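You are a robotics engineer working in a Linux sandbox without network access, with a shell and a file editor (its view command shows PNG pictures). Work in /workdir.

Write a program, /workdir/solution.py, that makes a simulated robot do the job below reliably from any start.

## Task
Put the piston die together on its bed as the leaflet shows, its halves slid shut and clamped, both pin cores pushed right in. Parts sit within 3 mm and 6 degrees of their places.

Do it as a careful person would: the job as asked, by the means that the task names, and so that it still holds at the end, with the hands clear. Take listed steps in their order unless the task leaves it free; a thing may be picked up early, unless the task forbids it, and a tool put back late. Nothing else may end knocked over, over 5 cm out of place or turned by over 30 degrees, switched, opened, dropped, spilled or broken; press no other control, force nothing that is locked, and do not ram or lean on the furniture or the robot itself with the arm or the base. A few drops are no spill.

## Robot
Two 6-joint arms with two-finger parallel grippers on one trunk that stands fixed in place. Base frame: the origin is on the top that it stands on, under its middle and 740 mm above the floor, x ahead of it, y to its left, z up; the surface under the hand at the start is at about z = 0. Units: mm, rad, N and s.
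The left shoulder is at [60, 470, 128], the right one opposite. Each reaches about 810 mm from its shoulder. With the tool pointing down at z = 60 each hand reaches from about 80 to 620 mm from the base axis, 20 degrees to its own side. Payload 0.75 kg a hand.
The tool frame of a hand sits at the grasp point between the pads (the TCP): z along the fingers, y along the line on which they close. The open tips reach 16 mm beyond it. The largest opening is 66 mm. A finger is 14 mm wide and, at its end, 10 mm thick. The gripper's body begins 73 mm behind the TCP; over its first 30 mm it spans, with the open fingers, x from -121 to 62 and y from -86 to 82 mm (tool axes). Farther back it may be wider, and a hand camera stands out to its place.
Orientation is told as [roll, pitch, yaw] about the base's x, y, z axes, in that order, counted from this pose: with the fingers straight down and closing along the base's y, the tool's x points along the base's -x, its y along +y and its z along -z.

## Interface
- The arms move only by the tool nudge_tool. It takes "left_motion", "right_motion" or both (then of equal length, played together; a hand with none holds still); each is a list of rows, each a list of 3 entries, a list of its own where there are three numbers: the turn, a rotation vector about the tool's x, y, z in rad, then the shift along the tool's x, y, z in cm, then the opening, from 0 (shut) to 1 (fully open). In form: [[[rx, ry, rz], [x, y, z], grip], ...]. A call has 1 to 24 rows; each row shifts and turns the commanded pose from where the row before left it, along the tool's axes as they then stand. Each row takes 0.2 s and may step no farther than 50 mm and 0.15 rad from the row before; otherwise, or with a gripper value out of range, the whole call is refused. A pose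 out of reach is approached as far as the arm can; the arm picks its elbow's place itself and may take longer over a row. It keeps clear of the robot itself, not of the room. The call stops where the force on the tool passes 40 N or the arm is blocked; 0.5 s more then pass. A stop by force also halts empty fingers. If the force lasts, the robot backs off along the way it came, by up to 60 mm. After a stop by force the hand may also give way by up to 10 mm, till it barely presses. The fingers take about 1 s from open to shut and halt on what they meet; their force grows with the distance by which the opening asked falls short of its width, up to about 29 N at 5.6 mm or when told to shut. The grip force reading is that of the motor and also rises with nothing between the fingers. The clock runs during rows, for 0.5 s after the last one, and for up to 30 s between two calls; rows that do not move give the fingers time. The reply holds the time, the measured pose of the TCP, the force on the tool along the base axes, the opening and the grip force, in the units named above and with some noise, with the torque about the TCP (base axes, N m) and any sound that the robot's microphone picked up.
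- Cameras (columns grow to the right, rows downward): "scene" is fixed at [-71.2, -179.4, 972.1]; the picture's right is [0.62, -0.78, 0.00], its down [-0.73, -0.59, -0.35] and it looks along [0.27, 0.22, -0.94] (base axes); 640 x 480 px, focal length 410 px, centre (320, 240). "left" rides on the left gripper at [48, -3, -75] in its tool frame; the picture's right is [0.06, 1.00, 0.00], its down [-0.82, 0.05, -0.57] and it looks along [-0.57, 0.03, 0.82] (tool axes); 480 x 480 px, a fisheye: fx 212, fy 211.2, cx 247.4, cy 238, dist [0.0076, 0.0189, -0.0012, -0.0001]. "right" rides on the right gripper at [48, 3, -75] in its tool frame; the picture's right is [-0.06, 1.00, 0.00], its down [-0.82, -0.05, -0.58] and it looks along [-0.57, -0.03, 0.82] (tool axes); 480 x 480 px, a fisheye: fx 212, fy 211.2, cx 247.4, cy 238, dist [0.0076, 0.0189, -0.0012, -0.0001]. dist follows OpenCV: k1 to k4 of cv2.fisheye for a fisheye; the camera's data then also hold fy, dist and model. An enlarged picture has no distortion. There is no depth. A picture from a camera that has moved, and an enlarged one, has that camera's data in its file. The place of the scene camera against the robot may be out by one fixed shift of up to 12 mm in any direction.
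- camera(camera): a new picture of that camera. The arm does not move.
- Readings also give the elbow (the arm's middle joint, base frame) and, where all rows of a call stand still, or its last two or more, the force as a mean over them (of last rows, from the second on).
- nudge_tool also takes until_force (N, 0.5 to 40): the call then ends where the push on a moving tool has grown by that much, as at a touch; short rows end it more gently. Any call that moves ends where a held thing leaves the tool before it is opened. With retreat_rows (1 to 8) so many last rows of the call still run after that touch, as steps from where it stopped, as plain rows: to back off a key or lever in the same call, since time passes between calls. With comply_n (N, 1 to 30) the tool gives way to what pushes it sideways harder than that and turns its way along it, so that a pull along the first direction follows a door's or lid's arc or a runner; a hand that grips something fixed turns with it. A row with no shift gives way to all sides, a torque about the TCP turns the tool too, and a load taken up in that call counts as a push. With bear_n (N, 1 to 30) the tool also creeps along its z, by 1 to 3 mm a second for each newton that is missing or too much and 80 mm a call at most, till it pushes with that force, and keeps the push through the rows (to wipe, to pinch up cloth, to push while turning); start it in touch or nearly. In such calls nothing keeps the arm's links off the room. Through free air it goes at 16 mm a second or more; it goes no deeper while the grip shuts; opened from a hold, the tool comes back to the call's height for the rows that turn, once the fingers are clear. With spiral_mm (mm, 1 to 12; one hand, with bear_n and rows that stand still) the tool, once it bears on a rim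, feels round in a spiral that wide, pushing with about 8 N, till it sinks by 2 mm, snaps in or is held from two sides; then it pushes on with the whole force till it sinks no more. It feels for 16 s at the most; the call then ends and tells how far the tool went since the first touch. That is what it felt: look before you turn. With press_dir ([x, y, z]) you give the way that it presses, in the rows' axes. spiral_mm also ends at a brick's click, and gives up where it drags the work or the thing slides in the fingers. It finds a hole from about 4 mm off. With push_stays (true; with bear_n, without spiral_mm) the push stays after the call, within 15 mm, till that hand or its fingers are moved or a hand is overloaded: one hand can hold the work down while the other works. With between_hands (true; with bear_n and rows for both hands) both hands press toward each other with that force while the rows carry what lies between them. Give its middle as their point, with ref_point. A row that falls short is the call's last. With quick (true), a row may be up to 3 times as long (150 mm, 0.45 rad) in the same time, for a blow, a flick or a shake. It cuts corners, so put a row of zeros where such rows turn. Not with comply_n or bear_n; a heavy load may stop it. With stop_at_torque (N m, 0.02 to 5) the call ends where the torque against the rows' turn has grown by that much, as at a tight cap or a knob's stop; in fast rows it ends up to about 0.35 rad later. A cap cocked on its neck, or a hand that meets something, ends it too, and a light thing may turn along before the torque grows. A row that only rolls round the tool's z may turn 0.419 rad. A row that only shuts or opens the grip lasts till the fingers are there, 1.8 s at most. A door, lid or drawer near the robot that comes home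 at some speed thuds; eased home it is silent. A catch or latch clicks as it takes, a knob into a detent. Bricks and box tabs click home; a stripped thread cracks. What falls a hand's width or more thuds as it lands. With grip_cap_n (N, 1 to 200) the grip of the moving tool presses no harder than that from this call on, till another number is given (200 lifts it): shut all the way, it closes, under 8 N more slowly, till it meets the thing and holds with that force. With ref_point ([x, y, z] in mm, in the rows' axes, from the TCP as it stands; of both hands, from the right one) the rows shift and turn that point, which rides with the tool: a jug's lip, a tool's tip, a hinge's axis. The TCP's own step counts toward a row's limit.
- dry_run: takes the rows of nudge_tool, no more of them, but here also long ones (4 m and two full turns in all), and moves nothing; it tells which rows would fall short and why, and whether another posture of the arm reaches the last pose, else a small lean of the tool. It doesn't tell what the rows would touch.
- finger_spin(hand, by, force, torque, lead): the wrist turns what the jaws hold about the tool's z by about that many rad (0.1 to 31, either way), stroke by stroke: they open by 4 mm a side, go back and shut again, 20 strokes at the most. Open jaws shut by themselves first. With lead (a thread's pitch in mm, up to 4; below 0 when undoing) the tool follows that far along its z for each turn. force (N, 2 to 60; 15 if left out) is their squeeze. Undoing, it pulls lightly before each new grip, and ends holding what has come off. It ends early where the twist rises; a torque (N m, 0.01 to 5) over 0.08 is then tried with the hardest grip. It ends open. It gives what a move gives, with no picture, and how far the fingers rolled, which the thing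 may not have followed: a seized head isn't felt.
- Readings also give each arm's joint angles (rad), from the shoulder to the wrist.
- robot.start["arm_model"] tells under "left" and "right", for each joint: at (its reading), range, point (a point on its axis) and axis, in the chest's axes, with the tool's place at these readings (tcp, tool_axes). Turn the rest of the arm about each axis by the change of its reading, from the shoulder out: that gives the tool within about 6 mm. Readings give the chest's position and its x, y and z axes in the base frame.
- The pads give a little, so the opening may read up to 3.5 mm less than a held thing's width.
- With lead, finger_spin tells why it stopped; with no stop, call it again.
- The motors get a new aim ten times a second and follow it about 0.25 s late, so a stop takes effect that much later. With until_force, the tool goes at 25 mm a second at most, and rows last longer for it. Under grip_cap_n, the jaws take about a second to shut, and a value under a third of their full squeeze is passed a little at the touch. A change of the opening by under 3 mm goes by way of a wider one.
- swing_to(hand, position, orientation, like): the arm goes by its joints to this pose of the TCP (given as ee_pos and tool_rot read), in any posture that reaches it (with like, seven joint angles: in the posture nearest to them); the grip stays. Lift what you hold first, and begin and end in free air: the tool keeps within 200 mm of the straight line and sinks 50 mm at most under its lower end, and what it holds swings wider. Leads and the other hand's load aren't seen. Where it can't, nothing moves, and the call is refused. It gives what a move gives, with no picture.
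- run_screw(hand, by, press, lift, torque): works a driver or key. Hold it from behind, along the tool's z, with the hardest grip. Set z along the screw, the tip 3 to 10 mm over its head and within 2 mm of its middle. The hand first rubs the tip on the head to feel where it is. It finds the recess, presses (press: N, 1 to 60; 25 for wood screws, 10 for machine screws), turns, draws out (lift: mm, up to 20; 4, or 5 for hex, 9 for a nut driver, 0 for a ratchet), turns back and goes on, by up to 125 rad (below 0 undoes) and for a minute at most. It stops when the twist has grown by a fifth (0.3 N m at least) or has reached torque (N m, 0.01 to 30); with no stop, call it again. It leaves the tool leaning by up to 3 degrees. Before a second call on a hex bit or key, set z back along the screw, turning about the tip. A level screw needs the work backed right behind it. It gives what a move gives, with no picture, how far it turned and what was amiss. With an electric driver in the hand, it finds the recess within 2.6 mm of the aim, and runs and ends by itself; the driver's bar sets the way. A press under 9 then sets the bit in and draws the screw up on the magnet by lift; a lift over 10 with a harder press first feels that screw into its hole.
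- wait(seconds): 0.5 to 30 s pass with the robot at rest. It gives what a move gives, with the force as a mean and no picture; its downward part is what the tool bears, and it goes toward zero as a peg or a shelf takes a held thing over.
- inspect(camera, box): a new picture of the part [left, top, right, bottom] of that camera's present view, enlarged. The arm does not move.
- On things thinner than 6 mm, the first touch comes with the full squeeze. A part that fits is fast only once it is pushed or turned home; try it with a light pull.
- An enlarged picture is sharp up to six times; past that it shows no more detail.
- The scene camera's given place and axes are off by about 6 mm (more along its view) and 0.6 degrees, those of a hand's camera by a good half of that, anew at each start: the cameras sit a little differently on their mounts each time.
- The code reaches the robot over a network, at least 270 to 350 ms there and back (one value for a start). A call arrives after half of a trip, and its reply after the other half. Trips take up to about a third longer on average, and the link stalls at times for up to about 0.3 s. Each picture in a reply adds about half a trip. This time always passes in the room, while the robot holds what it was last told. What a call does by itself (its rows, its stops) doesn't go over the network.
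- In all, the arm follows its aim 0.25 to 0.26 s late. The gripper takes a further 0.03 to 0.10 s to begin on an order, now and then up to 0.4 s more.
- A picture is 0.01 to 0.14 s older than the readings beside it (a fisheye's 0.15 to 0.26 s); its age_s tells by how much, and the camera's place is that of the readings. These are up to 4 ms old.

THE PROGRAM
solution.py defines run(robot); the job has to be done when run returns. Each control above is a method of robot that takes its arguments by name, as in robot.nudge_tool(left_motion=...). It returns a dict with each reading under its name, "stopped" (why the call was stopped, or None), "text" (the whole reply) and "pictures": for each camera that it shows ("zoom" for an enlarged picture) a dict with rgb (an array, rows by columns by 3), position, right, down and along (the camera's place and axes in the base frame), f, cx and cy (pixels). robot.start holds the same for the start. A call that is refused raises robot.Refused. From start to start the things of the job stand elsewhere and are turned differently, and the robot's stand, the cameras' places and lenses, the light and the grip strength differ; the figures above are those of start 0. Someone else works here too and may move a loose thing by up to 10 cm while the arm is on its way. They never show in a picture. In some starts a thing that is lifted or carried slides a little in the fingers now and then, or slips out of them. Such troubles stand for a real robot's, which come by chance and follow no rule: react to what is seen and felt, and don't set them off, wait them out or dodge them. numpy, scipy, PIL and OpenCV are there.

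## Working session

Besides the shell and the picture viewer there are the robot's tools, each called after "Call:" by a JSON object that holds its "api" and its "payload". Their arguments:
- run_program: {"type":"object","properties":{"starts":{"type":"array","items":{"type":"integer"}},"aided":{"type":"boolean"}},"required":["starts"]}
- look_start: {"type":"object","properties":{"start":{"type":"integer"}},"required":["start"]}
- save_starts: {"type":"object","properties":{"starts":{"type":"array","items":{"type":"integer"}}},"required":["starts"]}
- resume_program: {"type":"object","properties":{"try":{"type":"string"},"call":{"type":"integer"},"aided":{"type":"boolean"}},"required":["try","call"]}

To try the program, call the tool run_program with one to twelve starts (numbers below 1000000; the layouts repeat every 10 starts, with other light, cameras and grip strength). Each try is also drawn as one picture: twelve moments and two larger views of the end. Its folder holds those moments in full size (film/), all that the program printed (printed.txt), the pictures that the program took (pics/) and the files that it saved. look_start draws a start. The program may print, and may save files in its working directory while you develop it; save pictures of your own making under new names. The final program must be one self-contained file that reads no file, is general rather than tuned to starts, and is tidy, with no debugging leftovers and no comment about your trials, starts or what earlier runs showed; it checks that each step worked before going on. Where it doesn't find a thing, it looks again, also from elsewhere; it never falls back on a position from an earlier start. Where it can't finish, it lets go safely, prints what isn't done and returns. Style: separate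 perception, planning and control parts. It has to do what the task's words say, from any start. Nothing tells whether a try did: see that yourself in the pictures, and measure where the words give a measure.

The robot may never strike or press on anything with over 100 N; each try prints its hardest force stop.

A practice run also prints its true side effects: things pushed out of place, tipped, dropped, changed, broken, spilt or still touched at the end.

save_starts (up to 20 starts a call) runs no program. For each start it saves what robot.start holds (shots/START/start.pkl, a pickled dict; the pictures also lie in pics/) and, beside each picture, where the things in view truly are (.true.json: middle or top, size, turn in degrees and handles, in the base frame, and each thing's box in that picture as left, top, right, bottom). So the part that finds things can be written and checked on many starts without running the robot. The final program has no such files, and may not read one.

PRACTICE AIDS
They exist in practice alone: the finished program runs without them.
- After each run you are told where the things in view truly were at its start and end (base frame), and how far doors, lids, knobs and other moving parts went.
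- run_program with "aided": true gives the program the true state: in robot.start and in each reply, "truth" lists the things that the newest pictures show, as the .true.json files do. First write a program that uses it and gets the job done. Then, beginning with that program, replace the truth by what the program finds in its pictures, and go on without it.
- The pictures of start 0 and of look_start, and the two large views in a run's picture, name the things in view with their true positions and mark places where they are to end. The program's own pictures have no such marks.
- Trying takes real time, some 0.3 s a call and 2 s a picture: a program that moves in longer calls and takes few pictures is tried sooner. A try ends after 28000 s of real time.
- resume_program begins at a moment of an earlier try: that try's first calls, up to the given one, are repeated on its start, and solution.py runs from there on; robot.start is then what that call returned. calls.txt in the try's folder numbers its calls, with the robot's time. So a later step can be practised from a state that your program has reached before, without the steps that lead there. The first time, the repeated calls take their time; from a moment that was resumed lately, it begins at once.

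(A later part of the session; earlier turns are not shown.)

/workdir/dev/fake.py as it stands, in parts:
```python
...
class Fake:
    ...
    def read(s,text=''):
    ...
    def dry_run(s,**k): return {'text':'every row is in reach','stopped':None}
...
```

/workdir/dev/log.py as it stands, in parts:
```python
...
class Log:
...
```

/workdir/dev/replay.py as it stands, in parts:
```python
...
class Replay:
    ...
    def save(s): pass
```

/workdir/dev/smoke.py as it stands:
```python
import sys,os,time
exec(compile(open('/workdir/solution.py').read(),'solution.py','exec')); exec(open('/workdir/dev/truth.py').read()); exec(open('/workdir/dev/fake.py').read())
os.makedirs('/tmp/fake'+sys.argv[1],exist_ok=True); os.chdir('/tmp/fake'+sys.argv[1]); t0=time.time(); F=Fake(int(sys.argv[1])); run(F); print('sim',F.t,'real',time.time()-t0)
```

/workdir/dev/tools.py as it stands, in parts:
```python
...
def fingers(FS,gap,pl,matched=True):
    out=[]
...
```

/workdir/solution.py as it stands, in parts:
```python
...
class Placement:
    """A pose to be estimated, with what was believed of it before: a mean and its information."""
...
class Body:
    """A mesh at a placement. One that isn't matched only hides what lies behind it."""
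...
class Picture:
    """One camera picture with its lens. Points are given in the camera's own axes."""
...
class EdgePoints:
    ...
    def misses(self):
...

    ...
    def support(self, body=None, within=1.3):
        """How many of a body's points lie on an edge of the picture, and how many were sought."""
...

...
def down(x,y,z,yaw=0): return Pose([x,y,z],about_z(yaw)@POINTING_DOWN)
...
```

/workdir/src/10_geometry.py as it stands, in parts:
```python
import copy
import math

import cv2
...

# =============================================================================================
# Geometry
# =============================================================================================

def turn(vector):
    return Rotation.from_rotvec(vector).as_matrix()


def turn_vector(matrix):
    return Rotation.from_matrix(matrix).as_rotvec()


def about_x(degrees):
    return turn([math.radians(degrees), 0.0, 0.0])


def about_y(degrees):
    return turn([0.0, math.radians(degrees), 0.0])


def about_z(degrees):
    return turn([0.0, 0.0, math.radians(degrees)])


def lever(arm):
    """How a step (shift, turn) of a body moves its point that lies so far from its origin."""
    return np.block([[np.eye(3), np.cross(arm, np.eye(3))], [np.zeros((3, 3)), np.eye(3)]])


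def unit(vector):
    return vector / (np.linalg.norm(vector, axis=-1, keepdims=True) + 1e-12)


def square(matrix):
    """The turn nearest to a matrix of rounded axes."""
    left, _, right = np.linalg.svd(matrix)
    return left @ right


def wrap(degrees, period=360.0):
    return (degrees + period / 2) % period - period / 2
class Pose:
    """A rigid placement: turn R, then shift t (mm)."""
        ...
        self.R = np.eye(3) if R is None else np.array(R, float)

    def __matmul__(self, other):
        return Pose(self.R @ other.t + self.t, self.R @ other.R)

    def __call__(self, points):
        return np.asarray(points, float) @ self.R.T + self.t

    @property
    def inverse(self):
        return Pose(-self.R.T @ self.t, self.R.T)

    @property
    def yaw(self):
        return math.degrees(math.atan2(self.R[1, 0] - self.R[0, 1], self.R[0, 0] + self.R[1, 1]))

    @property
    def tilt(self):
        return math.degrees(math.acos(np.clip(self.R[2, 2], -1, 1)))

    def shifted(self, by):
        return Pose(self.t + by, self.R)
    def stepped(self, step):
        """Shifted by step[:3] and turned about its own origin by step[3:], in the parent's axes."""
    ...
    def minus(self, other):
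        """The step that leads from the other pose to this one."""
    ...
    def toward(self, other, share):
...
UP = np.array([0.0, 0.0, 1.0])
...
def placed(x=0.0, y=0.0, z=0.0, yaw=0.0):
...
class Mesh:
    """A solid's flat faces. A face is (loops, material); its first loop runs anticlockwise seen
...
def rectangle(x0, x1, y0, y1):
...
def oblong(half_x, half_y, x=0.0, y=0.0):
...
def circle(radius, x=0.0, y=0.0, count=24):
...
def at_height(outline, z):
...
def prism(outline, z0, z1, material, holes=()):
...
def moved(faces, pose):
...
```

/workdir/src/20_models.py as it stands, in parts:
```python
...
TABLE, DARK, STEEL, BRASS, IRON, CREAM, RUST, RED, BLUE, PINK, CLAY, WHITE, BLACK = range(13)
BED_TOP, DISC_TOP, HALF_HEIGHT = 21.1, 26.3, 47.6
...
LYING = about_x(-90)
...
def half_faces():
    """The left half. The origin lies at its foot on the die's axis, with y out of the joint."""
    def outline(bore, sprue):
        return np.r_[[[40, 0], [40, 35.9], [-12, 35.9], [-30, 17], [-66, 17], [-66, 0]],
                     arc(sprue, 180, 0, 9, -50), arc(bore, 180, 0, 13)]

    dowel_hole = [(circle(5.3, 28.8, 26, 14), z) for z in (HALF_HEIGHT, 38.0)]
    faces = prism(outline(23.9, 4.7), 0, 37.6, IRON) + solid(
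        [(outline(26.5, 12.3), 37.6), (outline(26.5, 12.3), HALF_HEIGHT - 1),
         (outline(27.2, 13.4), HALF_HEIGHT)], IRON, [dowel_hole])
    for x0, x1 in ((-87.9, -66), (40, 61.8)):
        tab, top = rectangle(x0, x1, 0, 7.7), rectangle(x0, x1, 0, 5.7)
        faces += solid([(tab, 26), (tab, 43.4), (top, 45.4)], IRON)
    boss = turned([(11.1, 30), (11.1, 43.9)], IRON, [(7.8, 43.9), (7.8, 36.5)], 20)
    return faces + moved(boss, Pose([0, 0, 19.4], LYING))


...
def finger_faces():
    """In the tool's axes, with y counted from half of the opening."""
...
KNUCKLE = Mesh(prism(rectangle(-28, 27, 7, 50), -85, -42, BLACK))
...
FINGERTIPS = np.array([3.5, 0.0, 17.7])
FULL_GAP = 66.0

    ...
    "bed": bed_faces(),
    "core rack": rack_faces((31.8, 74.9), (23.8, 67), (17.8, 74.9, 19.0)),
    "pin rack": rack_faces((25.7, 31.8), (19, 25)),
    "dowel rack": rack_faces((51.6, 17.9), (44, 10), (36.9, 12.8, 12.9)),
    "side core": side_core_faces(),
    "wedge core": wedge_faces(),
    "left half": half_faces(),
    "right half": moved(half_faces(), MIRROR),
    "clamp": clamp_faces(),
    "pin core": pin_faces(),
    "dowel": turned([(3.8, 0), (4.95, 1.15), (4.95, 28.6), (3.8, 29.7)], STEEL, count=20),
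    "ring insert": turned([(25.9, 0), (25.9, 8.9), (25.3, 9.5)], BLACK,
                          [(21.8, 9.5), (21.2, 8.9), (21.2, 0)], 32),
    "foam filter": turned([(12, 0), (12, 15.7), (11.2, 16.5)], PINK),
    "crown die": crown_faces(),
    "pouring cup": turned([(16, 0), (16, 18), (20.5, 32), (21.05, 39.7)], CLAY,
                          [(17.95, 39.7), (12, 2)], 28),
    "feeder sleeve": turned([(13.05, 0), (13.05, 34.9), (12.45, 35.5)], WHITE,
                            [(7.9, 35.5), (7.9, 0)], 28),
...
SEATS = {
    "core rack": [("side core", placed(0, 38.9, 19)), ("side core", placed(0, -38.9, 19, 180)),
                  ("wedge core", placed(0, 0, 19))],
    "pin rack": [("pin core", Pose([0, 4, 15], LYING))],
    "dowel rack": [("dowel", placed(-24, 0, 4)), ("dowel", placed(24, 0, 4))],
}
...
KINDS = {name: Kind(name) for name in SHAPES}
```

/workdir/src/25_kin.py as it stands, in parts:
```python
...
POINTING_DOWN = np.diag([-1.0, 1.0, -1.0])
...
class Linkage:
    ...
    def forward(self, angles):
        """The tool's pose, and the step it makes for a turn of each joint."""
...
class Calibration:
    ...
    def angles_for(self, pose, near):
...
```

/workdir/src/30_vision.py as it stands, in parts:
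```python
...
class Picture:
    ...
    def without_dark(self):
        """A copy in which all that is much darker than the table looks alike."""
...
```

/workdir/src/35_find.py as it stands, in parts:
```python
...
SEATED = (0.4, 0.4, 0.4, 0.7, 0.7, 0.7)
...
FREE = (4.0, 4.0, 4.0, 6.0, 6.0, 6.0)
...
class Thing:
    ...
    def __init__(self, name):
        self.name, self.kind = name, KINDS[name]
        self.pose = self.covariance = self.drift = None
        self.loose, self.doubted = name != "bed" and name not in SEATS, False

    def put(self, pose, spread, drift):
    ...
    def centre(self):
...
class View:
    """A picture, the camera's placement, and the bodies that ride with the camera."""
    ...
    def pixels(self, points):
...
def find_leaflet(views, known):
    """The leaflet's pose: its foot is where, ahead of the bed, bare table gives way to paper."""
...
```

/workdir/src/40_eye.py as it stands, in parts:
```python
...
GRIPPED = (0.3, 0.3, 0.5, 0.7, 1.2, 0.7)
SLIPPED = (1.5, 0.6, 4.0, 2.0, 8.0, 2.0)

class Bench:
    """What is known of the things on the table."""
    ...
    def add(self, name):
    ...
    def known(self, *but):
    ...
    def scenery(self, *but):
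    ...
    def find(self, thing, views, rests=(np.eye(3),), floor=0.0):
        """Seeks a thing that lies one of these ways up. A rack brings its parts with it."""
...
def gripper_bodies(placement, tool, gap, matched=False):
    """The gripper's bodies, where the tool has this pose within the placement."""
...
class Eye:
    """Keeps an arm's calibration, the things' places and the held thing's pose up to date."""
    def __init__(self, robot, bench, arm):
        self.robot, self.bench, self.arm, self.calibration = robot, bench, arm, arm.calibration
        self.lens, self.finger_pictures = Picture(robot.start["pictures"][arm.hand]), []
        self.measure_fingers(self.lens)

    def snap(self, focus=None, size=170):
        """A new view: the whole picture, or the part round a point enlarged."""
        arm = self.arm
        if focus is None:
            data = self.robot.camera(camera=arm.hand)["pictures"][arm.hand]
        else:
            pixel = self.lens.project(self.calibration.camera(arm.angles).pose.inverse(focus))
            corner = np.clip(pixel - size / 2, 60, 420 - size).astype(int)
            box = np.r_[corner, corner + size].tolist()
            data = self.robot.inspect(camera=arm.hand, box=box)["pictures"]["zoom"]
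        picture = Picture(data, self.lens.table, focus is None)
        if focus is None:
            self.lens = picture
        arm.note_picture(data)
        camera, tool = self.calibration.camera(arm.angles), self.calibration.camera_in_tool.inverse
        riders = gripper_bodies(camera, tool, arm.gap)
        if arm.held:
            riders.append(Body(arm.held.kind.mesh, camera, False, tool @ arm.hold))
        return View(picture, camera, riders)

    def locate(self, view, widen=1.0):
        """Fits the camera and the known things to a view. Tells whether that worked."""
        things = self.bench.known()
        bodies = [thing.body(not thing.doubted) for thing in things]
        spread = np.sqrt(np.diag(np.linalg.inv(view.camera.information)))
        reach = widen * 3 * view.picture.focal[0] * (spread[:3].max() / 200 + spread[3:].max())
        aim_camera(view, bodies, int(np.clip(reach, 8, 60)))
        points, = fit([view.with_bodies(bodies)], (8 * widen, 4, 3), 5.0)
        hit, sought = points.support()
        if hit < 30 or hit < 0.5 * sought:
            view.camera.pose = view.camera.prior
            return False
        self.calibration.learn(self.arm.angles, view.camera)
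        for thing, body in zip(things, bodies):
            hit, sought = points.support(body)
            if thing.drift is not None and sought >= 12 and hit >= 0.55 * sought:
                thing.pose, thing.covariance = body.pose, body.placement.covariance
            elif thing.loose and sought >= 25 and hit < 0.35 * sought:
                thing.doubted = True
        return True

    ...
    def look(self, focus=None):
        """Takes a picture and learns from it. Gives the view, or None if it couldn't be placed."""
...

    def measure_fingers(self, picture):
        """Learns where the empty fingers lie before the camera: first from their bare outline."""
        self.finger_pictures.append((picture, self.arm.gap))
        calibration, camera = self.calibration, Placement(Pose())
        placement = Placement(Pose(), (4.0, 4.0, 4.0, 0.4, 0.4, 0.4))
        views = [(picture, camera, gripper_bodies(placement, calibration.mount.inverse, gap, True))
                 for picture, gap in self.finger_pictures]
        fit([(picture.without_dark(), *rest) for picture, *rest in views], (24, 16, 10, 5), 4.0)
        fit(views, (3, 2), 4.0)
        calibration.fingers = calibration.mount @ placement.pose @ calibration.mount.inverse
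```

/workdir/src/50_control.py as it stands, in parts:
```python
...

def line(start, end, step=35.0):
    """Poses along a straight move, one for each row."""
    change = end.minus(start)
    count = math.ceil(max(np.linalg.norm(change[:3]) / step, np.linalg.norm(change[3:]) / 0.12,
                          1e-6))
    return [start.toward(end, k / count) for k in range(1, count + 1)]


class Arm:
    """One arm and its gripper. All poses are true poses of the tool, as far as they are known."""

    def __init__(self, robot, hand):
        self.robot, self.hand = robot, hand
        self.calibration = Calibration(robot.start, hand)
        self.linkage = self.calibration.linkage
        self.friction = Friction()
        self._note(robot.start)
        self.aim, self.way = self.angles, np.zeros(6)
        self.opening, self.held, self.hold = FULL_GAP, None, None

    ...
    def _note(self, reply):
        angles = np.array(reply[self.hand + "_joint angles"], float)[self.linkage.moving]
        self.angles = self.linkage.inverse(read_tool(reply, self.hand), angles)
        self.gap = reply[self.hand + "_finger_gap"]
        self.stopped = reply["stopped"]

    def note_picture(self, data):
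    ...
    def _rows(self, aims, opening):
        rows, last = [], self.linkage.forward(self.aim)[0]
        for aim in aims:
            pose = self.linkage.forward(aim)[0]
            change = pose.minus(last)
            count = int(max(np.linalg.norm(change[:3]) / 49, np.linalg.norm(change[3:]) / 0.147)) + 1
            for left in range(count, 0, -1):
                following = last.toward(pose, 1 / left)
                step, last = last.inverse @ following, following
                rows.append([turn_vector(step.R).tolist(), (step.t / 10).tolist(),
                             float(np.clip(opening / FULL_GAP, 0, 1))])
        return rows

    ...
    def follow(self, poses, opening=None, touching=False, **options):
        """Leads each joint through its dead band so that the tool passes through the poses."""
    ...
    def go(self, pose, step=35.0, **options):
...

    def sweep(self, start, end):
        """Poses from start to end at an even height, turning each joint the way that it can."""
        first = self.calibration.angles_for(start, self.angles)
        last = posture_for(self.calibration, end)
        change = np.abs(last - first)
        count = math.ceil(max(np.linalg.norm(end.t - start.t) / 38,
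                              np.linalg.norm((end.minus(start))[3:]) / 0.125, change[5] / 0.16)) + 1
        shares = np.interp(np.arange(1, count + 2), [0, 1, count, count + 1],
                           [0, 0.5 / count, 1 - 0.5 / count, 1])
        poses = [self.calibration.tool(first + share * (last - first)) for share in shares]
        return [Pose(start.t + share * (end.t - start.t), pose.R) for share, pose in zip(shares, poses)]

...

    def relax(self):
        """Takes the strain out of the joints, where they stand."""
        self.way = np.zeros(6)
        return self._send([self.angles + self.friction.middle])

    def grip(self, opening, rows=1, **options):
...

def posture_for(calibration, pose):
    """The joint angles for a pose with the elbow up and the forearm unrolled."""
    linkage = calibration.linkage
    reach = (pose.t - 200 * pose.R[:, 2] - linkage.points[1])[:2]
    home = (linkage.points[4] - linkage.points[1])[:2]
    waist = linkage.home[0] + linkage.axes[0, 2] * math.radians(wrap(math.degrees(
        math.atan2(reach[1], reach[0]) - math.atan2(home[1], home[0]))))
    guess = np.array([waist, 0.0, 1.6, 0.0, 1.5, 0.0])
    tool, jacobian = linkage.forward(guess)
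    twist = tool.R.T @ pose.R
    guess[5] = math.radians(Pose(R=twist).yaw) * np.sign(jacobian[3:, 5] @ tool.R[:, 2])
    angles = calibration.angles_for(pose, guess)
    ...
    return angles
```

```bash
cd /workdir
python - <<'P'
s=open('src/40_eye.py').read()
a=s.index('    def measure_fingers'); 
s=s[:a]+'''    def measure_fingers(self, picture):
        """Learns where the empty fingers lie before the camera: first from their bare outline."""
        self.finger_pictures.append((picture, self.arm.gap))
        mount, camera, fits = self.calibration.mount, Placement(Pose()), []
        for first, reaches in ((Pose(), (24, 16, 10, 5)), (self.calibration.fingers, (4,))):
            placement = Placement(Pose(), (4.0, 4.0, 4.0, 0.4, 0.4, 0.4))
            placement.pose = mount.inverse @ first @ mount
            views = [(picture, camera, gripper_bodies(placement, mount.inverse, gap, True))
                     for picture, gap in self.finger_pictures]
            fit([(picture.without_dark(), *rest) for picture, *rest in views], reaches, 4.0)
            fits.append((sum(points.support()[0] for points in fit(views, (3, 2), 4.0)), placement))
        self.calibration.fingers = mount @ max(fits, key=lambda one: one[0])[1].pose @ mount.inverse

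    def _fit_held(self, view, spread, reaches, first=Pose()):
        """Fits the held part to a view. Gives its edges found and sought, and its pose in the tool."""
        arm, camera = self.arm, Placement(view.camera.pose)
        tool = camera.pose @ self.calibration.camera_in_tool.inverse
        placement = Placement(tool @ Pose(PAD), spread, tool.R)
        placement.pose = placement.pose @ first
        body = Body(arm.held.kind.mesh, placement, True, Pose(-PAD) @ arm.gripped)
        others = self.bench.scenery() + gripper_bodies(Placement(tool), Pose(), arm.gap)
        points, = fit([(view.picture, camera, [body] + others)], reaches, 4.0)
        return (*points.support(within=1.6), tool.inverse @ body.pose)

    def see_held(self, view, spread=GRIPPED):
        """Finds how the held part lies in the fingers. Tells whether it shows there."""
        arm = self.arm
        hit, sought, arm.hold = self._fit_held(view, spread, (8, 5, 3))
        firsts = [Pose()] if hit > 0.6 * sought else [
            Pose([0, 0, z], about_y(lean)) for z in (0, 4) for lean in (0, -12, 12)]
        slipped = max((self._fit_held(view, SLIPPED, (16, 10, 6, 3), first) for first in firsts),
                      key=lambda one: one[0] / (one[1] + 20))
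        if slipped[0] / (slipped[1] + 20) > hit / (sought + 20) + 0.08:
            hit, sought, arm.hold = slipped
            arm.gripped = arm.hold
        return hit > max(15, 0.4 * sought)
'''
s=s.replace('''            if thing.drift is not None and sought >= 12 and hit >= 0.55 * sought:
''','''            thing.sighted = sought >= 12 and hit >= 0.55 * sought
            if thing.sighted and thing.drift is not None:
''').replace("SLIPPED = (1.5","CLOSED_ON = (1.5, 1.5, 0.4, 2.0, 2.0, 4.0)\nSLIPPED = (1.5")
open('src/40_eye.py','w').write(s)
s=open('src/35_find.py').read()
s=s.replace('''        self.loose, self.doubted = name != "bed" and name not in SEATS, False
''','''        self.loose = name != "bed" and name not in SEATS
        self.sighted = self.doubted = self.fitted = False
''')
open('src/35_find.py','w').write(s)
s=open('src/20_models.py').read()
s=s.replace("FULL_GAP = 66.0","PAD = FINGERTIPS - [0.0, 0.0, 2.5]\nFULL_GAP = 66.0")
open('src/20_models.py','w').write(s)
s=open('src/50_control.py').read()
s=s.replace("self.opening, self.held, self.hold = FULL_GAP, None, None","self.opening = FULL_GAP\n        self.held = self.hold = self.gripped = None")
a=s.index('    def sweep('); b=s.index('    def relax(')
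s=s[:a]+'''    def settle(self, pose, tolerance=0.6, tries=3):
        """Corrects what is left of the way to a pose, but doesn't climb for a small error."""
        for _ in range(tries):
            miss = pose.minus(self.pose)
            if np.linalg.norm(miss[:2]) < tolerance and -tolerance < miss[2] < 1.5 + tolerance:
                return
            self.follow([pose.shifted(-UP * (miss[2] if 0 < miss[2] < 1.5 + tolerance else 0))] * 2)

    def can_follow(self, poses):
        """Asks the robot whether the arm gets through the poses without meeting itself."""
        rows, last, angles = [], self.linkage.forward(self.aim)[0], self.angles
        for number, pose in enumerate(poses):
            angles = self.calibration.angles_for(pose, angles)
            if (len(poses) - 1 - number) % math.ceil(len(poses) / 24) == 0:
                following = self.linkage.forward(angles)[0]
                step, last = last.inverse @ following, following
                rows.append(row(step, self.opening))
        try:
            return "fall short" not in self.robot.dry_run(**{self.hand + "_motion": rows})["text"]
        except self.robot.Refused:
            return False

'''+s[b:]
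s=s.replace('''                rows.append([turn_vector(step.R).tolist(), (step.t / 10).tolist(),
                             float(np.clip(opening / FULL_GAP, 0, 1))])
''','''                rows.append(row(step, opening))
''')
a=s.index('def line('); b=s.index('class Arm:'); LINE=s[a:b]
s=s[:a]+'''def row(step, opening):
    return [turn_vector(step.R).tolist(), (step.t / 10).tolist(), float(np.clip(opening / FULL_GAP, 0, 1))]


'''+s[b:]
a=s.index('def posture_for('); POST=s[a:]; s=s[:a].rstrip()+'\n'
s=s.replace('''        self.stopped = reply["stopped"]
''','''        self.stopped, self.force = reply["stopped"], np.array(reply[self.hand + "_contact_force"])
''')
open('src/50_control.py','w').write(s)
open('src/45_plan.py','w').write('''# =============================================================================================
# Planning: grasps and routes
# =============================================================================================

ALL_ROUND = tuple(range(0, 360, 15))
ALONG_X, ALONG_Y = (90, 270), (0, 180)
LEANS = (0, 10, -10, 20, -20, 32, -32)

# For each part: where the fingertips close on it, at which turns about its z, its width there,
# and the leans of the hand about the line of closing.
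GRIPS = {
    "side core": [((0, 8.0, 21.0), ALONG_X, 36.0, LEANS)],
    "wedge core": [((0, 0, 21.0), ALONG_X, 38.2, LEANS)],
    "left half": [((0, 31.0, 42.0), ALONG_Y, 10.0, LEANS[:5])],
    "right half": [((0, -31.0, 42.0), ALONG_Y, 10.0, LEANS[:5])],
    "clamp": [((0, 0, 26.5), ALONG_X, 15.8, LEANS), ((0, 0, 24.0), ALONG_Y, 30.0, LEANS)],
    "pin core": [((0, 0, 10.0), ALONG_Y, 21.2, [90 + lean for lean in LEANS])],
    "dowel": [((0, 0, 23.5), ALL_ROUND, 9.9, LEANS)],
    "ring insert": [((0, 0, 7.0), ALL_ROUND, 51.8, LEANS[:5])],
    "foam filter": [((0, 0, 13.5), ALL_ROUND, 24.0, LEANS)],
    "crown die": [((0, 0, 17.0), ALL_ROUND, 37.7, LEANS)],
    "pouring cup": [((0, 0, 35.0), ALL_ROUND, 41.5, LEANS)],
    "feeder sleeve": [((0, 0, 27.0), ALL_ROUND, 26.1, LEANS)],
}

HULLS = [Mesh(moved(finger_faces(), Pose([0, 0, FINGERTIPS[2] - 16]))), KNUCKLE]
BODY_HULLS = [Mesh(prism(rectangle(-121, 62, -86, 86), -135, -71, BLACK)),
              Mesh(prism(oblong(55, 55), -260, -135, BLACK))]


def robot_points():
    """Points on the trunk's pole and on the arms' bases, in the base frame."""
    pole = [at_height(circle(radius, -0.17 * max(z - 40, 0)), z)
            for z in range(0, 420, 8) for radius in [52 if z < 40 else 36 if z < 100 else 22]]
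    bases = [at_height(circle(radius, 60, y, 72), z) for y in (-470, 470)
             for z in range(0, 200, 8) for radius in ((105, 95, 85, 75) if z < 24 else (70,))]
    return np.concatenate(pole + bases)


ROBOT_POINTS = robot_points()


class Obstacles:
    """Points on all that the gripper must keep clear of."""

    def __init__(self, bench, base, *but):
        low = [thing.pose(thing.kind.points) for thing in bench.known(*but)]
        tall = [base(ROBOT_POINTS)] + ([bench.leaflet(KINDS["leaflet"].points)] if bench.leaflet else [])
        self.low, self.tall = np.concatenate(low), np.concatenate(tall)

    @staticmethod
    def _distance(points, tool, opening):
        local = tool.inverse(points[np.abs(points[:, :2] - tool.t[:2]).max(1) < 230])
        beside = np.c_[local[:, 0], np.abs(local[:, 1]) - opening / 2, local[:, 2]]
        least = 30.0
        for hulls, cloud in ((HULLS, beside), (BODY_HULLS, local)):
            for hull in hulls:
                near = cloud[((cloud > hull.low - least) & (cloud < hull.high + least)).all(1)]
                if len(near):
                    least = min(least, (near @ hull.normals.T - hull.offsets).max(1).min())
        return least

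    def room(self, tool, opening):
        """How far the gripper is from the things and the table, and, less a margin, from the rest."""
        lowest = min(tool(hull.points + [0, side * opening / 2, 0])[:, 2].min()
                     for hull in HULLS[:1] + BODY_HULLS for side in (-1, 1))
        return min(self._distance(self.low, tool, opening), 3 * lowest, self.headroom(tool, opening))

    def headroom(self, tool, opening):
        return (self._distance(self.tall, tool, opening) - 4) / 2

    def height_near(self, *places):
        """The height of the tallest thing near the line through the places."""
        tops = [0.0]
        for start, end in zip(places, places[1:]):
            along = np.clip((self.low[:, :2] - start[:2]) @ unit(end[:2] - start[:2]),
                            0, np.linalg.norm(end[:2] - start[:2]))
            off = self.low[:, :2] - start[:2] - along[:, None] * unit(end[:2] - start[:2])
            tops.append(self.low[np.linalg.norm(off, axis=1) < 100, 2].max(initial=0))
        return max(tops)


'''+LINE+POST+'''

def strain(calibration, pose):
    """How near a pose takes the arm to the ends of its joints: 0 if far, infinite if beyond."""
    angles = posture_for(calibration, pose)
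    margins = np.min([angles - calibration.linkage.range[:, 0], calibration.linkage.range[:, 1] - angles], 0)
    margins[2] = min(margins[2], 0.6 * angles[2] - 0.1)
    missed = np.linalg.norm(calibration.tool(angles).t - pose.t) > 1
    return math.inf if missed or margins.min() < 0.08 else 12 * np.maximum(0.35 - margins, 0).sum()


def sweep(calibration, start, end):
    """Poses along the straight line from start to end, turning each joint the way that it can."""
    first, last = posture_for(calibration, start), posture_for(calibration, end)
    change = end.minus(start)
    count = 1 + math.ceil(max(np.linalg.norm(change[:3]) / 38, np.linalg.norm(change[3:]) / 0.125,
                              abs(last[5] - first[5]) / 0.14))
    shares = np.r_[(np.arange(count) + 0.5) / count, 1]
    turns = [calibration.tool(first + share * (last - first)).R for share in shares[:-1]] + [end.R]
    return [Pose(start.t + share * change[:3], R) for share, R in zip(shares, turns)]


def route(calibration, obstacles, start, end, hanging, opening):
    """Poses from start to end: up, over the things and round the tall obstacles, and down."""
    middle = np.array([200.0, np.clip((start.t[1] + end.t[1]) / 2, -220, 220), 0.0])
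    best = (-math.inf, None)
    for stops in ([], [start.R], [end.R], [start.R, end.R]):
        corners = [start] + [Pose(middle, R) for R in stops] + [end]
        height = obstacles.height_near(*(corner.t for corner in corners)) + hanging + 25
        corners = [corner.shifted(UP * max(0.0, height - corner.t[2])) for corner in corners]
        over = [pose for here, there in zip(corners, corners[1:]) for pose in sweep(calibration, here, there)]
        room = min(obstacles.headroom(pose, opening) for pose in over)
        if room > best[0] + 1:
            best = (room, line(start, corners[0], 25) + over + line(corners[-1], end, 20))
        if room > min(8, *(obstacles.headroom(corners[k], opening) - 1 for k in (0, -1))):
            break
    return best[1]


class Grasp:
    """A way to move a part: the tool's pose on it, and the turn about its z that it is to end with."""

    def __init__(self, cost, pose, width, opening, spin):
        self.cost, self.pose, self.width, self.opening, self.spin = cost, pose, width, opening, spin

    @property
    def release(self):
        return min(self.width + 7, FULL_GAP)


def levelled(thing):
    """A thing's pose; a round one that lies is rolled so that its y is level and its x points down."""
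    if thing.kind.repeats or thing.pose.tilt < 45 or thing.pose.tilt > 135:
        return thing.pose
    across = unit(np.cross(UP, thing.pose.R[:, 2]))
    return Pose(thing.pose.t, np.c_[np.cross(across, thing.pose.R[:, 2]), across, thing.pose.R[:, 2]])


def plan_grasps(calibration, obstacles, thing, places):
    """Ways to take a thing from where it lies through the places, the best first."""
    costs = {}

    def cost_of(tool, opening, rises):
        key = (*np.round(tool.t, 1), *np.round(tool.R, 2).flat, opening)
        if key not in costs:
            lean = 180 - tool.tilt
            costs[key] = math.inf if lean > 50 else lean / 8 + max(
                strain(calibration, tool.shifted(UP * rise)) for rise in (0, 65))
            if math.isfinite(costs[key]):
                room = min(obstacles.room(tool.shifted(UP * rise), opening) for rise in rises)
                costs[key] += 16 / (min(room, 10) + 1) if room > 0.3 else 40 - 4 * room
        return costs[key]

    grasps, repeats = [], thing.kind.repeats
    for point, spins, width, leans in GRIPS[thing.name]:
        for spin, lean in itertools.product(spins, leans):
            R = about_z(spin) @ POINTING_DOWN @ about_y(lean)
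            grasp = Grasp(0, Pose(point - R @ PAD, R), width, None, None)
            grasp.cost, grasp.opening = min(
                (cost_of(thing.pose @ grasp.pose, opening, (0, 8, 20, 40)) + extra, opening)
                for opening, extra in ((min(width + 14, FULL_GAP), 0), (grasp.release, 2)))
            if math.isfinite(grasp.cost):
                cost, grasp.spin = min(
                    (max(cost_of(place @ placed(yaw=turned_by) @ grasp.pose, grasp.release, (0, 10, 25))
                         for place in places), turned_by)
                    for turned_by in (range(0, 360, 360 // repeats) if repeats else ALL_ROUND))
                grasp.cost += cost
                grasps.append(grasp)
    return sorted((grasp for grasp in grasps if grasp.cost < 75), key=lambda grasp: grasp.cost)
''')
s=open('src/10_geometry.py').read()
s=s.replace("import math\n","import itertools\nimport math\n")
open('src/10_geometry.py','w').write(s)
s=open('src/25_kin.py').read()
s=s.replace('''    @property
    def camera_in_tool''','''    @property
    def base(self):
        return Pose().stepped(self.state[12:18])

    @property
    def camera_in_tool''')
open('src/25_kin.py','w').write(s)
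P
cat > src/60_skills.py <<'P'
# =============================================================================================
# Control: picking parts up and fitting them
# =============================================================================================

class Trouble(Exception):
    """A step went wrong in a way that calls for a new start of it."""


class Seat:
    """Where a part belongs. It goes in along `way`, and meets its mouth `entry` mm before the end.
    The fingers let go `short` mm before the end; a half is then slid from `slide` mm away."""

    def __init__(self, label, name, frame, pose, entry, way=(0, 0, -1), short=0.0, slide=(0, 0, 0)):
        self.label, self.name, self.frame, self.local = label, name, frame, pose
        self.entry, self.short, self.thing = entry, short, None
        self.local_way, self.local_slide = np.array(way, float), np.array(slide, float)

    @property
    def pose(self):
        return self.frame() @ self.local

    @property
    def way(self):
        return self.frame().R @ self.local_way

    def before(self, distance):
        """The part's pose so far before the end of its way in."""
        return self.pose.shifted(self.frame().R @ self.local_slide - distance * self.way)

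    def miss(self, pose):
        """How far a part at this pose is from home: short of it, beside it (mm), turned (degrees)."""
        kind, relative = KINDS[self.name], self.pose.inverse @ pose
        shift = self.pose(kind.mesh.centre) - pose(kind.mesh.centre)
        if kind.repeats != 1:
            shift = self.pose.t - pose.t
        spun = wrap(relative.yaw, 360 / kind.repeats) if kind.repeats else 0.0
        short = shift @ self.way
        return short, np.linalg.norm(shift - short * self.way), math.hypot(relative.tilt, spun)


class Hand:
    """An arm with its camera, and what they can do together."""

    def __init__(self, robot, bench, side):
        self.bench, self.arm = bench, Arm(robot, side)
        self.eye, self.calibration = Eye(robot, bench, self.arm), self.arm.calibration
        self.sign, self.parked = 1 if side == "left" else -1, False

    def obstacles(self, *but):
        return Obstacles(self.bench, self.calibration.base, *but)

    def route(self, start, end, load=None):
        hanging = FINGERTIPS[2] if load is None else max(FINGERTIPS[2], -(load @ start.R[2]).min())
        return route(self.calibration, self.obstacles(), start, end, hanging, FULL_GAP)

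    def travel(self, pose, opening=None):
        arm, self.parked = self.arm, False
        load = arm.hold(arm.held.kind.mesh.points) if arm.held else None
        if not arm.follow(self.route(arm.pose, pose, load) + [pose], opening):
            raise Trouble("the arm was stopped on its way")

    def over(self, x, y, z, yaw):
        """A pose of the tool pointing down, given for the left hand and mirrored for the right."""
        return self.calibration.base @ Pose([x, self.sign * y, z], about_z(self.sign * yaw) @ POINTING_DOWN)

    def park(self):
        if not self.parked:
            self.travel(self.over(260, 400, 220, 0), FULL_GAP)
        self.parked = True

    def look_at_hand(self):
        return self.eye.look(self.arm.pose(FINGERTIPS + [6, 0, 6]))

    def pick(self, thing, grasp):
        arm = self.arm
        top = thing.pose(thing.kind.mesh.points)[:, 2].max() - (thing.pose @ grasp.pose)(FINGERTIPS)[2]
        self.travel((thing.pose @ grasp.pose).shifted(UP * (top + 40)), grasp.opening)
        self.eye.look()
        for rise in (top + 4, 3):
            if not thing.sighted:
                raise Trouble(f"the {thing.name} isn't where it was")
            arm.go((thing.pose @ grasp.pose).shifted(UP * rise), 10)
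            self.look_at_hand()
        arm.go(thing.pose @ grasp.pose)
        arm.settle(thing.pose @ grasp.pose, 0.8, 2)
        lying, thing.pose = thing.pose, None
        arm.grip(0, 2)
        if not grasp.width - 4.5 < arm.gap < grasp.width + 2.5:
            thing.pose, thing.doubted = lying, True
            self.let_go(grasp.opening)
            raise Trouble(f"the fingers missed the {thing.name}")
        arm.held, arm.gripped = thing, arm.pose.inverse @ lying
        arm.gripped = arm.hold = arm.gripped.shifted([0, -arm.gripped(grasp.pose(PAD))[1], 0])
        self.eye.see_held(self.look_at_hand() or self.eye.last, CLOSED_ON)
        arm.gripped = arm.hold
        arm.relax()
        arm.follow([arm.pose.shifted(UP * rise) for rise in (2, 5, 10, 16, 24, 34, 45)], touching=True)
        self.check_held()

    def check_held(self):
        arm = self.arm
        if arm.gap < 4:
            thing, arm.held = arm.held, None
            raise Trouble(f"the {thing.name} slipped out of the fingers")

    def let_go(self, opening, rise=30):
        arm = self.arm
        arm.relax()
        if arm.held:
            arm.held.put(arm.pose @ arm.hold, FREE, SEATED)
        arm.held = None
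        arm.grip(opening, 2)
        arm.go(arm.pose.shifted(UP * rise), 8)

    def watch(self, wide=False):
        """The held part's pose on the bench, from a new picture."""
        self.check_held()
        if wide:
            self.eye.look()
        self.eye.see_held(self.look_at_hand() or self.eye.last)
        return self.arm.pose @ self.arm.hold

    def tool_for(self, seat, grasp, distance):
        return seat.before(distance) @ placed(yaw=grasp.spin) @ self.arm.hold.inverse

    def line_up(self, seat, grasp):
        """Brings the held part to just before the seat's mouth."""
        arm = self.arm
        for gap in (7.0, 3.5, 2.5, 2.0, 1.5):
            arm.go(self.tool_for(seat, grasp, seat.entry + gap), 6)
            self.watch()
            miss = self.tool_for(seat, grasp, seat.entry).minus(arm.pose)
            tip = seat.before(0).t + seat.way * 0 - arm.pose.t
            off = miss[:3] + np.cross(miss[3:], seat.before(seat.entry).t - arm.pose.t)
            self.note("line", gap, off, np.degrees(miss[3:]))
            if gap < 7 and np.linalg.norm(off - seat.way * (off @ seat.way)) < 0.6:
                break

    def note(self, *words):
        pass

    def insert(self, seat, grasp):
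        arm = self.arm
        sideways = abs(seat.way[2]) < 0.5
        self.travel(self.tool_for(seat, grasp, seat.entry + (12 if sideways else 25)).shifted(UP * 20 * sideways))
        self.watch(wide=True)
        for attempt in range(4):
            self.line_up(seat, grasp)
            arm.go(self.tool_for(seat, grasp, seat.short - 3), 2.5, touching=True)
            short = (seat.before(0).t - self.watch().t) @ seat.way
            self.note("pushed", short, arm.force)
            if short < seat.short + 1.5:
                break
            arm.go(self.tool_for(seat, grasp, seat.entry + 8), 4, touching=True)
            self.watch()
        if seat.local_slide.any():
            arm.relax()
            here = arm.pose
            end = (seat.pose @ arm.hold.inverse).shifted(-3 * unit(seat.frame().R @ seat.local_slide))
            arm.go(end, 3, touching=True)
            self.note("slid", seat.miss(self.watch()), arm.force)
        thing = arm.held
        self.let_go(grasp.release)
        return thing
P
cat > src/70_job.py <<'P'
# =============================================================================================
# The job
# =============================================================================================

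# Where a hand goes to look over its side of the table: x, y, z, turn, and the fingers' opening.
OUTLOOKS = [(215, 150, 215, -20, 66), (320, 270, 200, -20, 35), (110, 190, 190, -80, 15)]
RACKS = {"left": ["core rack", "pin rack"], "right": ["dowel rack", "pin rack"]}
LOOSE = ["left half", "right half", "crown die", "clamp", "clamp", "pouring cup", "foam filter",
         "feeder sleeve", "ring insert"]


class Job:
    def __init__(self, robot):
        self.bench = Bench()
        self.hands = [Hand(robot, self.bench, side) for side in ("right", "left")]
        bed, die = self.bed_frame, self.die_frame
        self.seats = [
            Seat("right side core", "side core", bed, placed(0, 0, DISC_TOP, 180), 14),
            Seat("left side core", "side core", bed, placed(0, 0, DISC_TOP), 14),
            Seat("wedge core", "wedge core", bed, placed(0, 0, DISC_TOP), 31.5 + 14),
            Seat("left half", "left half", bed, placed(0, 0, BED_TOP), 8, slide=(0, 32, 0)),
            Seat("right half", "right half", bed, placed(0, 0, BED_TOP), 8, slide=(0, -32, 0)),
            Seat("far clamp", "clamp", die, placed(51, 0, 27), 18.4),
            Seat("near clamp", "clamp", die, placed(-77, 0, 27), 18.4),
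            Seat("left pin core", "pin core", die, Pose([0, 43.9, 19.4], LYING), 26, (0, -1, 0)),
            Seat("right pin core", "pin core", die, Pose([0, -43.9, 19.4], LYING.T), 26, (0, 1, 0)),
            Seat("ring insert", "ring insert", die, placed(0, 0, 37.6), 10, short=6.5),
            Seat("left dowel", "dowel", die, placed(28.8, 26, 35), 12.6),
            Seat("right dowel", "dowel", die, placed(28.8, -26, 35), 12.6),
            Seat("foam filter", "foam filter", die, placed(-50, 0, 37.6), 10),
            Seat("crown die", "crown die", die, placed(0, 0, HALF_HEIGHT), 18),
            Seat("pouring cup", "pouring cup", die, placed(-50, 0, HALF_HEIGHT), 6.5),
            Seat("feeder sleeve", "feeder sleeve", self.crown_frame, placed(0, 0, 9.8), 13.6),
        ]

    def named(self, name):
        return [thing for thing in self.bench.things if thing.name == name]

    def bed_frame(self):
        return self.bench.bed.pose

    def die_frame(self):
        left, right = self.named("left half")[0].pose, self.named("right half")[0].pose
        middle = left.toward(right, 0.5)
        return placed(*middle.t[:2], BED_TOP, middle.yaw)

    def crown_frame(self):
        return self.named("crown die")[0].pose

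    def use(self, hand):
        for other in self.hands:
            if other is not hand:
                other.park()
        return hand

    def survey(self):
        bench, views = self.bench, []
        for hand in self.hands:
            self.use(hand)
            racks, own = [bench.add(name) for name in RACKS[hand.arm.hand]], []
            for *place, opening in OUTLOOKS:
                hand.travel(hand.over(*place), opening)
                view = hand.eye.look()
                hand.eye.measure_fingers(hand.eye.last.picture)
                own += [view] if view else []
                for rack in racks:
                    if rack.pose is None:
                        bench.find(rack, own)
            views += own
        bench.leaflet = find_leaflet(views, bench.scenery())
        for name in LOOSE:
            bench.find(bench.add(name), views)

    def choose(self, seat):
        """The part for a seat, the hand to move it and the grasp."""
        things = [thing for thing in self.named(seat.name) if not thing.fitted and thing.pose is not None]
        thing = min(things, key=lambda thing: np.linalg.norm(thing.centre - seat.before(100).t))
        thing.pose = levelled(thing)
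        places = [seat.before(seat.short), seat.pose.shifted(-seat.short * seat.way), seat.before(seat.entry + 12)]
        for hand in sorted(self.hands, key=lambda hand: -hand.sign * (thing.centre[1] - seat.pose.t[1] / 2)):
            grasps = plan_grasps(hand.calibration, hand.obstacles(thing), thing, places)
            if grasps:
                self.use(hand)
            for grasp in grasps[:8]:
                start, end = thing.pose @ grasp.pose, places[0] @ placed(yaw=grasp.spin) @ grasp.pose
                if hand.arm.can_follow(hand.route(hand.arm.pose, start) + hand.route(start, end)):
                    return thing, hand, grasp
        raise Trouble(f"no grasp reaches the {seat.name}")

    def fit(self, seat):
        thing, hand, grasp = self.choose(seat)
        hand.note("grasp", hand.arm.hand, grasp.cost, (thing.pose @ grasp.pose).R[:, 0], (seat.pose @ placed(yaw=grasp.spin) @ grasp.pose).R[:, 0])
        hand.pick(thing, grasp)
        hand.insert(seat, grasp)
        thing.fitted, seat.thing = True, thing
        thing.pose = thing.pose.shifted(seat.way * seat.short)
        hand.look_at_hand()
        hand.eye.look()
        hand.note("done", thing.sighted, np.array(seat.miss(thing.pose)))


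def run(robot):
    job = Job(robot)
    job.survey()
    for seat in job.seats:
        job.fit(seat)
P
python - <<'P'
s=open('src/40_eye.py').read()
s=s.replace("        return View(picture, camera, riders)\n","        self.last = View(picture, camera, riders)\n        return self.last\n")
s=s.replace("self.lens, self.finger_pictures = Picture(robot.start[\"pictures\"][arm.hand]), []","self.lens, self.last = Picture(robot.start[\"pictures\"][arm.hand]), None\n        self.finger_pictures = []")
open('src/40_eye.py','w').write(s)
s=open('src/45_plan.py').read()
s=s.replace("self.low, self.tall = np.concatenate(low), np.concatenate(tall)","self.low, self.tall = np.concatenate(low + [np.zeros((1, 3))]), np.concatenate(tall)")
open('src/45_plan.py','w').write(s)
P
cat > dev/trace.py <<'P'


# ---- development tail: trace, checkpoints, overlays
import os as _os, time as _time, traceback as _tb
np.set_printoptions(precision=2,suppress=True,linewidth=170)
RESUME=None; STOP=99; OVERLAYS=True
if _os.path.exists('/workdir/dev/opts.py'): exec(open('/workdir/dev/opts.py').read())
_G=globals(); _L=None
def _calls(): return _L.base+len(_L.items)-1
def _note(self,*w): print(f'  [{_calls()}]',*[f'{x:.2f}' if isinstance(x,float) else np.array(x) if isinstance(x,tuple) else x for x in w],flush=True)
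Hand.note=_note
class _P(_pickle.Pickler):
    def persistent_id(s,o):
        if isinstance(o,type) and _G.get(o.__name__) is o and o.__module__==Job.__module__: return 'g:'+o.__name__
        if isinstance(o,Kind): return 'k:'+o.name
        if isinstance(o,Log): return 'r:'
        if isinstance(o,View): return 'n:'
class _U(_pickle.Unpickler):
    def persistent_load(s,i): return {'g':lambda n:_G[n],'k':lambda n:KINDS[n],'r':lambda n:_L,'n':lambda n:None}[i[0]](i[2:])
def _overlay(ps,im):
    hit=((ps.trust>0.1)&(np.abs(ps.misses())<1.5)).any(1) if len(ps) else []
    for u,h in zip(ps.pixels(),hit):
        x,y=np.rint(u).astype(int); im[max(y,0):y+1+(not h),max(x,0):x+1]=(0,255,0) if h else (255,0,255)
def _dump(eye,view):
    if not OVERLAYS: return
    im=(255*(view.picture.rgb/255.)**.7).astype(np.uint8); a=eye.arm; cam=Placement(view.camera.pose); tool=cam.pose@eye.calibration.camera_in_tool.inverse
    b=[Body(t.kind.mesh,Placement(t.pose)) for t in eye.bench.known()]+gripper_bodies(Placement(tool),Pose(),a.gap)
    if a.held: b.append(Body(a.held.kind.mesh,Placement(tool@a.hold)))
    if eye.bench.known(): _overlay(fit([(view.picture,cam,b)],(3,),5)[0],im)
    cv2.putText(im,str(_calls()),(4,16),0,.5,(255,255,0),1); _os.makedirs('ov',exist_ok=True); cv2.imwrite(f'ov_{_calls():04d}.png',im[...,::-1])
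_look=Eye.look; _see=Eye.see_held
def _look2(self,focus=None):
    v=_look(self,focus)
    if v is None: print(f'  [{_calls()}] look failed')
    if not self.arm.held or focus is None: _dump(self,self.last)
    return v
def _see2(self,view,*a):
    old=self.arm.hold; anchor=self.arm.gripped; ok=_see(self,view,*a); d=(self.arm.hold@Pose(old.inverse(PAD))).minus(Pose(PAD,old.R))
    if not ok or np.linalg.norm(d[:3])>.5 or np.linalg.norm(d[3:])>.02: print(f'  [{_calls()}] held',ok,'slip' if anchor is not self.arm.gripped else '',d[:3],np.degrees(d[3:]),self.arm.gap)
    _dump(self,view); return ok
Eye.look=_look2; Eye.see_held=_see2
def run(robot):
    global _L
    _L=robot=Log(robot); robot.base=0; first=0
    try:
        if RESUME:
            job,robot.base,first=_U(open(RESUME,'rb')).load(); old=job.seats; job.make_seats()
            for a,b in zip(old,job.seats): b.thing=a.thing
        else:
            job=Job(robot); job.survey(); print('survey:',[t.name for t in job.bench.things if t.pose is None],job.bench.bed.pose.t,job.bench.bed.pose.yaw)
        for n,seat in list(enumerate(job.seats))[first:STOP]:
            with open(f'ck{n}.pkl','wb') as f: _P(f).dump((job,_calls(),n))
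            print(f'== {n} {seat.label} at call {_calls()}'); robot.tag=seat.label; job.fit(seat)
    except Exception: _tb.print_exc()
    finally: robot.save()
P
python - <<'P'
s=open('/workdir/src/70_job.py').read()
s=s.replace('''        bed, die = self.bed_frame''','''        self.make_seats()

    def make_seats(self):
        bed, die = self.bed_frame''')
open('/workdir/src/70_job.py','w').write(s)
s=open('/workdir/dev/trace.py').read()
s=s.replace(" _os.makedirs('ov',exist_ok=True);","")
open('/workdir/dev/trace.py','w').write(s)
P
./build.sh dev/log.py dev/trace.py; export OMP_NUM_THREADS=1 OPENBLAS_NUM_THREADS=1; timeout 560 python dev/smoke.py 9 2>&1 | tail -120
```

```text
survey: ['pouring cup'] [213.89  -5.1    0.  ] -0.6939221951463731
== 0 right side core at call 14
  [15] grasp left 2.92 [ 0.02  1.   -0.  ] [ 0.01  1.   -0.  ]
  [31] line 7.00 [-0.16  0.1  -6.84] [ 0.05 -0.01  0.03]
  [33] line 3.50 [-0.15  0.01 -3.44] [0.01 0.01 0.02]
  [35] pushed -3.13 [0 0 0]
  [40] done True [-1.41  0.57  2.2 ]
== 1 left side core at call 40
  [41] grasp left 4.03 [ 0.01  1.   -0.01] [ 0.01  1.   -0.  ]
  [57] line 7.00 [-0.18  0.   -7.  ] [ 0.02 -0.08 -0.04]
  [59] line 3.50 [-0.02  0.03 -3.37] [0.03 0.02 0.05]
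  [61] pushed -3.02 [0 0 0]
  [66] done True [-2.99  0.25  0.96]
== 2 wedge core at call 66
  [67] grasp left 4.65 [-0.01 -1.    0.  ] [ 0.01  1.   -0.  ]
  [85] line 7.00 [-0.11  0.14 -6.96] [-0.06 -0.01 -0.01]
  [87] line 3.50 [-0.09  0.06 -3.86] [-0.02  0.02 -0.04]
  [89] held True  [0.22 0.   0.08] [ 0.19 -1.93  0.24] 38.051669477047994
  [89] pushed -3.18 [0 0 0]
  [94] done True [-3.13  1.57  3.09]
== 3 left half at call 94
  [95] grasp left 3.10 [0.99 0.14 0.  ] [ 1.   -0.01 -0.  ]
  [111] line 7.00 [ 0.37  0.11 -6.96] [-0.02  0.01  0.03]
  [113] line 3.50 [ 0.34  0.15 -3.5 ] [-0.02  0.05  0.02]
  [115] pushed -3.03 [0 0 0]
  [118] slid [-0.08  2.95  0.06] [0 0 0]
  [123] done True [-0.24  2.98  0.35]
== 4 right half at call 123
  [126] grasp right 3.35 [-0.99 -0.14  0.  ] [-1.    0.01  0.  ]
  [135] look failed
  [142] line 7.00 [ 0.25 -0.14 -6.96] [ 0.02 -0.04 -0.01]
  [144] line 3.50 [ 0.28 -0.1  -3.49] [ 0.01 -0.02  0.03]
  [146] pushed -3.06 [0 0 0]
  [149] slid [-0.16  3.25  0.07] [0 0 0]
  [154] done True [-0.07  3.15  0.7 ]
== 5 far clamp at call 154
  [156] grasp left 5.13 [ 0.32 -0.95 -0.  ] [0.01 1.   0.  ]
  [167] look failed
  [175] line 7.00 [-0.1   0.11 -6.89] [0.03 0.05 0.05]
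  [177] line 3.50 [-0.03  0.06 -3.45] [-0.02  0.03  0.1 ]
  [179] pushed -2.98 [0 0 0]
  [184] done True [-1.19  0.18  1.85]
== 6 near clamp at call 184
  [185] grasp left 3.81 [-0.93 -0.37  0.  ] [-1.    0.01  0.  ]
  [201] line 7.00 [-0.3   0.11 -6.56] [-0.01  0.09 -0.08]
  [203] line 3.50 [-0.11  0.06 -3.3 ] [ 0.02 -0.03 -0.03]
  [205] pushed -3.40 [0 0 0]
  [210] done True [-2.74  0.76  0.71]
== 7 left pin core at call 210
  [211] grasp left 4.84 [0.   1.   0.01] [0.01 1.   0.  ]
  [227] line 7.00 [-0.06 -6.93 -0.06] [-0.09 -0.02 -0.04]
  [229] line 3.50 [-0.05 -3.47 -0.01] [-0.06 -0.01 -0.08]
  [231] pushed -2.94 [0 0 0]
  [236] done True [-2.94  0.62  0.26]
== 8 right pin core at call 236
  [238] grasp right 4.93 [-0.01 -1.    0.  ] [-0.02 -1.    0.  ]
  [254] line 7.00 [0.19 6.95 0.03] [ 0.16 -0.04  0.01]
  [256] line 3.50 [-0.04  3.47  0.08] [0.07 0.   0.01]
  [258] pushed -2.98 [0 0 0]
  [263] done True [-2.96  0.67  0.28]
== 9 ring insert at call 263
  [265] grasp left 8.56 [0.84 0.55 0.  ] [-1.    0.01  0.  ]
  [275] look failed
  [283] line 7.00 [ 0.25  0.02 -6.84] [-0.04  0.03  0.02]
  [285] line 3.50 [ 0.15  0.11 -3.46] [ 0.06 -0.    0.07]
  [287] pushed 3.37 [0 0 0]
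  [292] done True [-5.58  0.24  8.66]
== 10 left dowel at call 292
  [294] grasp right 3.18 [-0.25  0.97 -0.  ] [-0.7   0.71  0.  ]
  [310] line 7.00 [-0.03 -0.49 -7.13] [-0.09 -0.02 -0.42]
  [312] line 3.50 [ 0.02 -0.3  -3.4 ] [-0.02 -0.03 -0.2 ]
  [314] pushed -2.90 [0 0 0]
  [319] done True [-2.27  0.4   0.75]
== 11 right dowel at call 319
  [320] grasp right 3.19 [-0.97 -0.25 -0.  ] [-0.97 -0.25  0.  ]
  [336] line 7.00 [ 0.25  0.46 -7.26] [ 0.06 -0.01  0.65]
  [338] line 3.50 [ 0.4   0.15 -3.53] [ 0.03 -0.02  0.07]
  [340] pushed -3.08 [0 0 0]
  [345] done True [-2.13  1.13  1.01]
== 12 foam filter at call 345
  [346] grasp right 8.80 [ 0.87  0.5  -0.  ] [-0.87  0.49  0.  ]
  [356] look failed
  [364] line 7.00 [-0.39  0.12 -6.97] [-0.13 -0.03  0.03]
  [366] line 3.50 [-0.01  0.18 -3.18] [ 0.1  -0.26 -0.07]
  [368] pushed -3.07 [0 0 0]
  [373] done True [-0.48  1.73  1.97]
== 13 crown die at call 373
  [374] grasp right 2.92 [-0.9   0.43 -0.  ] [-1.  0.  0.]
  [383] look failed
  [390] line 7.00 [ 0.17  0.07 -7.  ] [-0.02  0.13  0.14]
  [392] line 3.50 [ 0.53  0.06 -3.48] [ 0.02  0.04 -0.17]
  [394] pushed -3.12 [0 0 0]
  [399] done True [-3.09  0.13  0.27]
Traceback (most recent call last):
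  File "solution.py", line 1914, in run
  File "solution.py", line 1833, in fit
  File "solution.py", line 1819, in choose
ValueError: min() iterable argument is empty
== 14 pouring cup at call 399
sim 542.9499999999952 real 507.5026476383209
```

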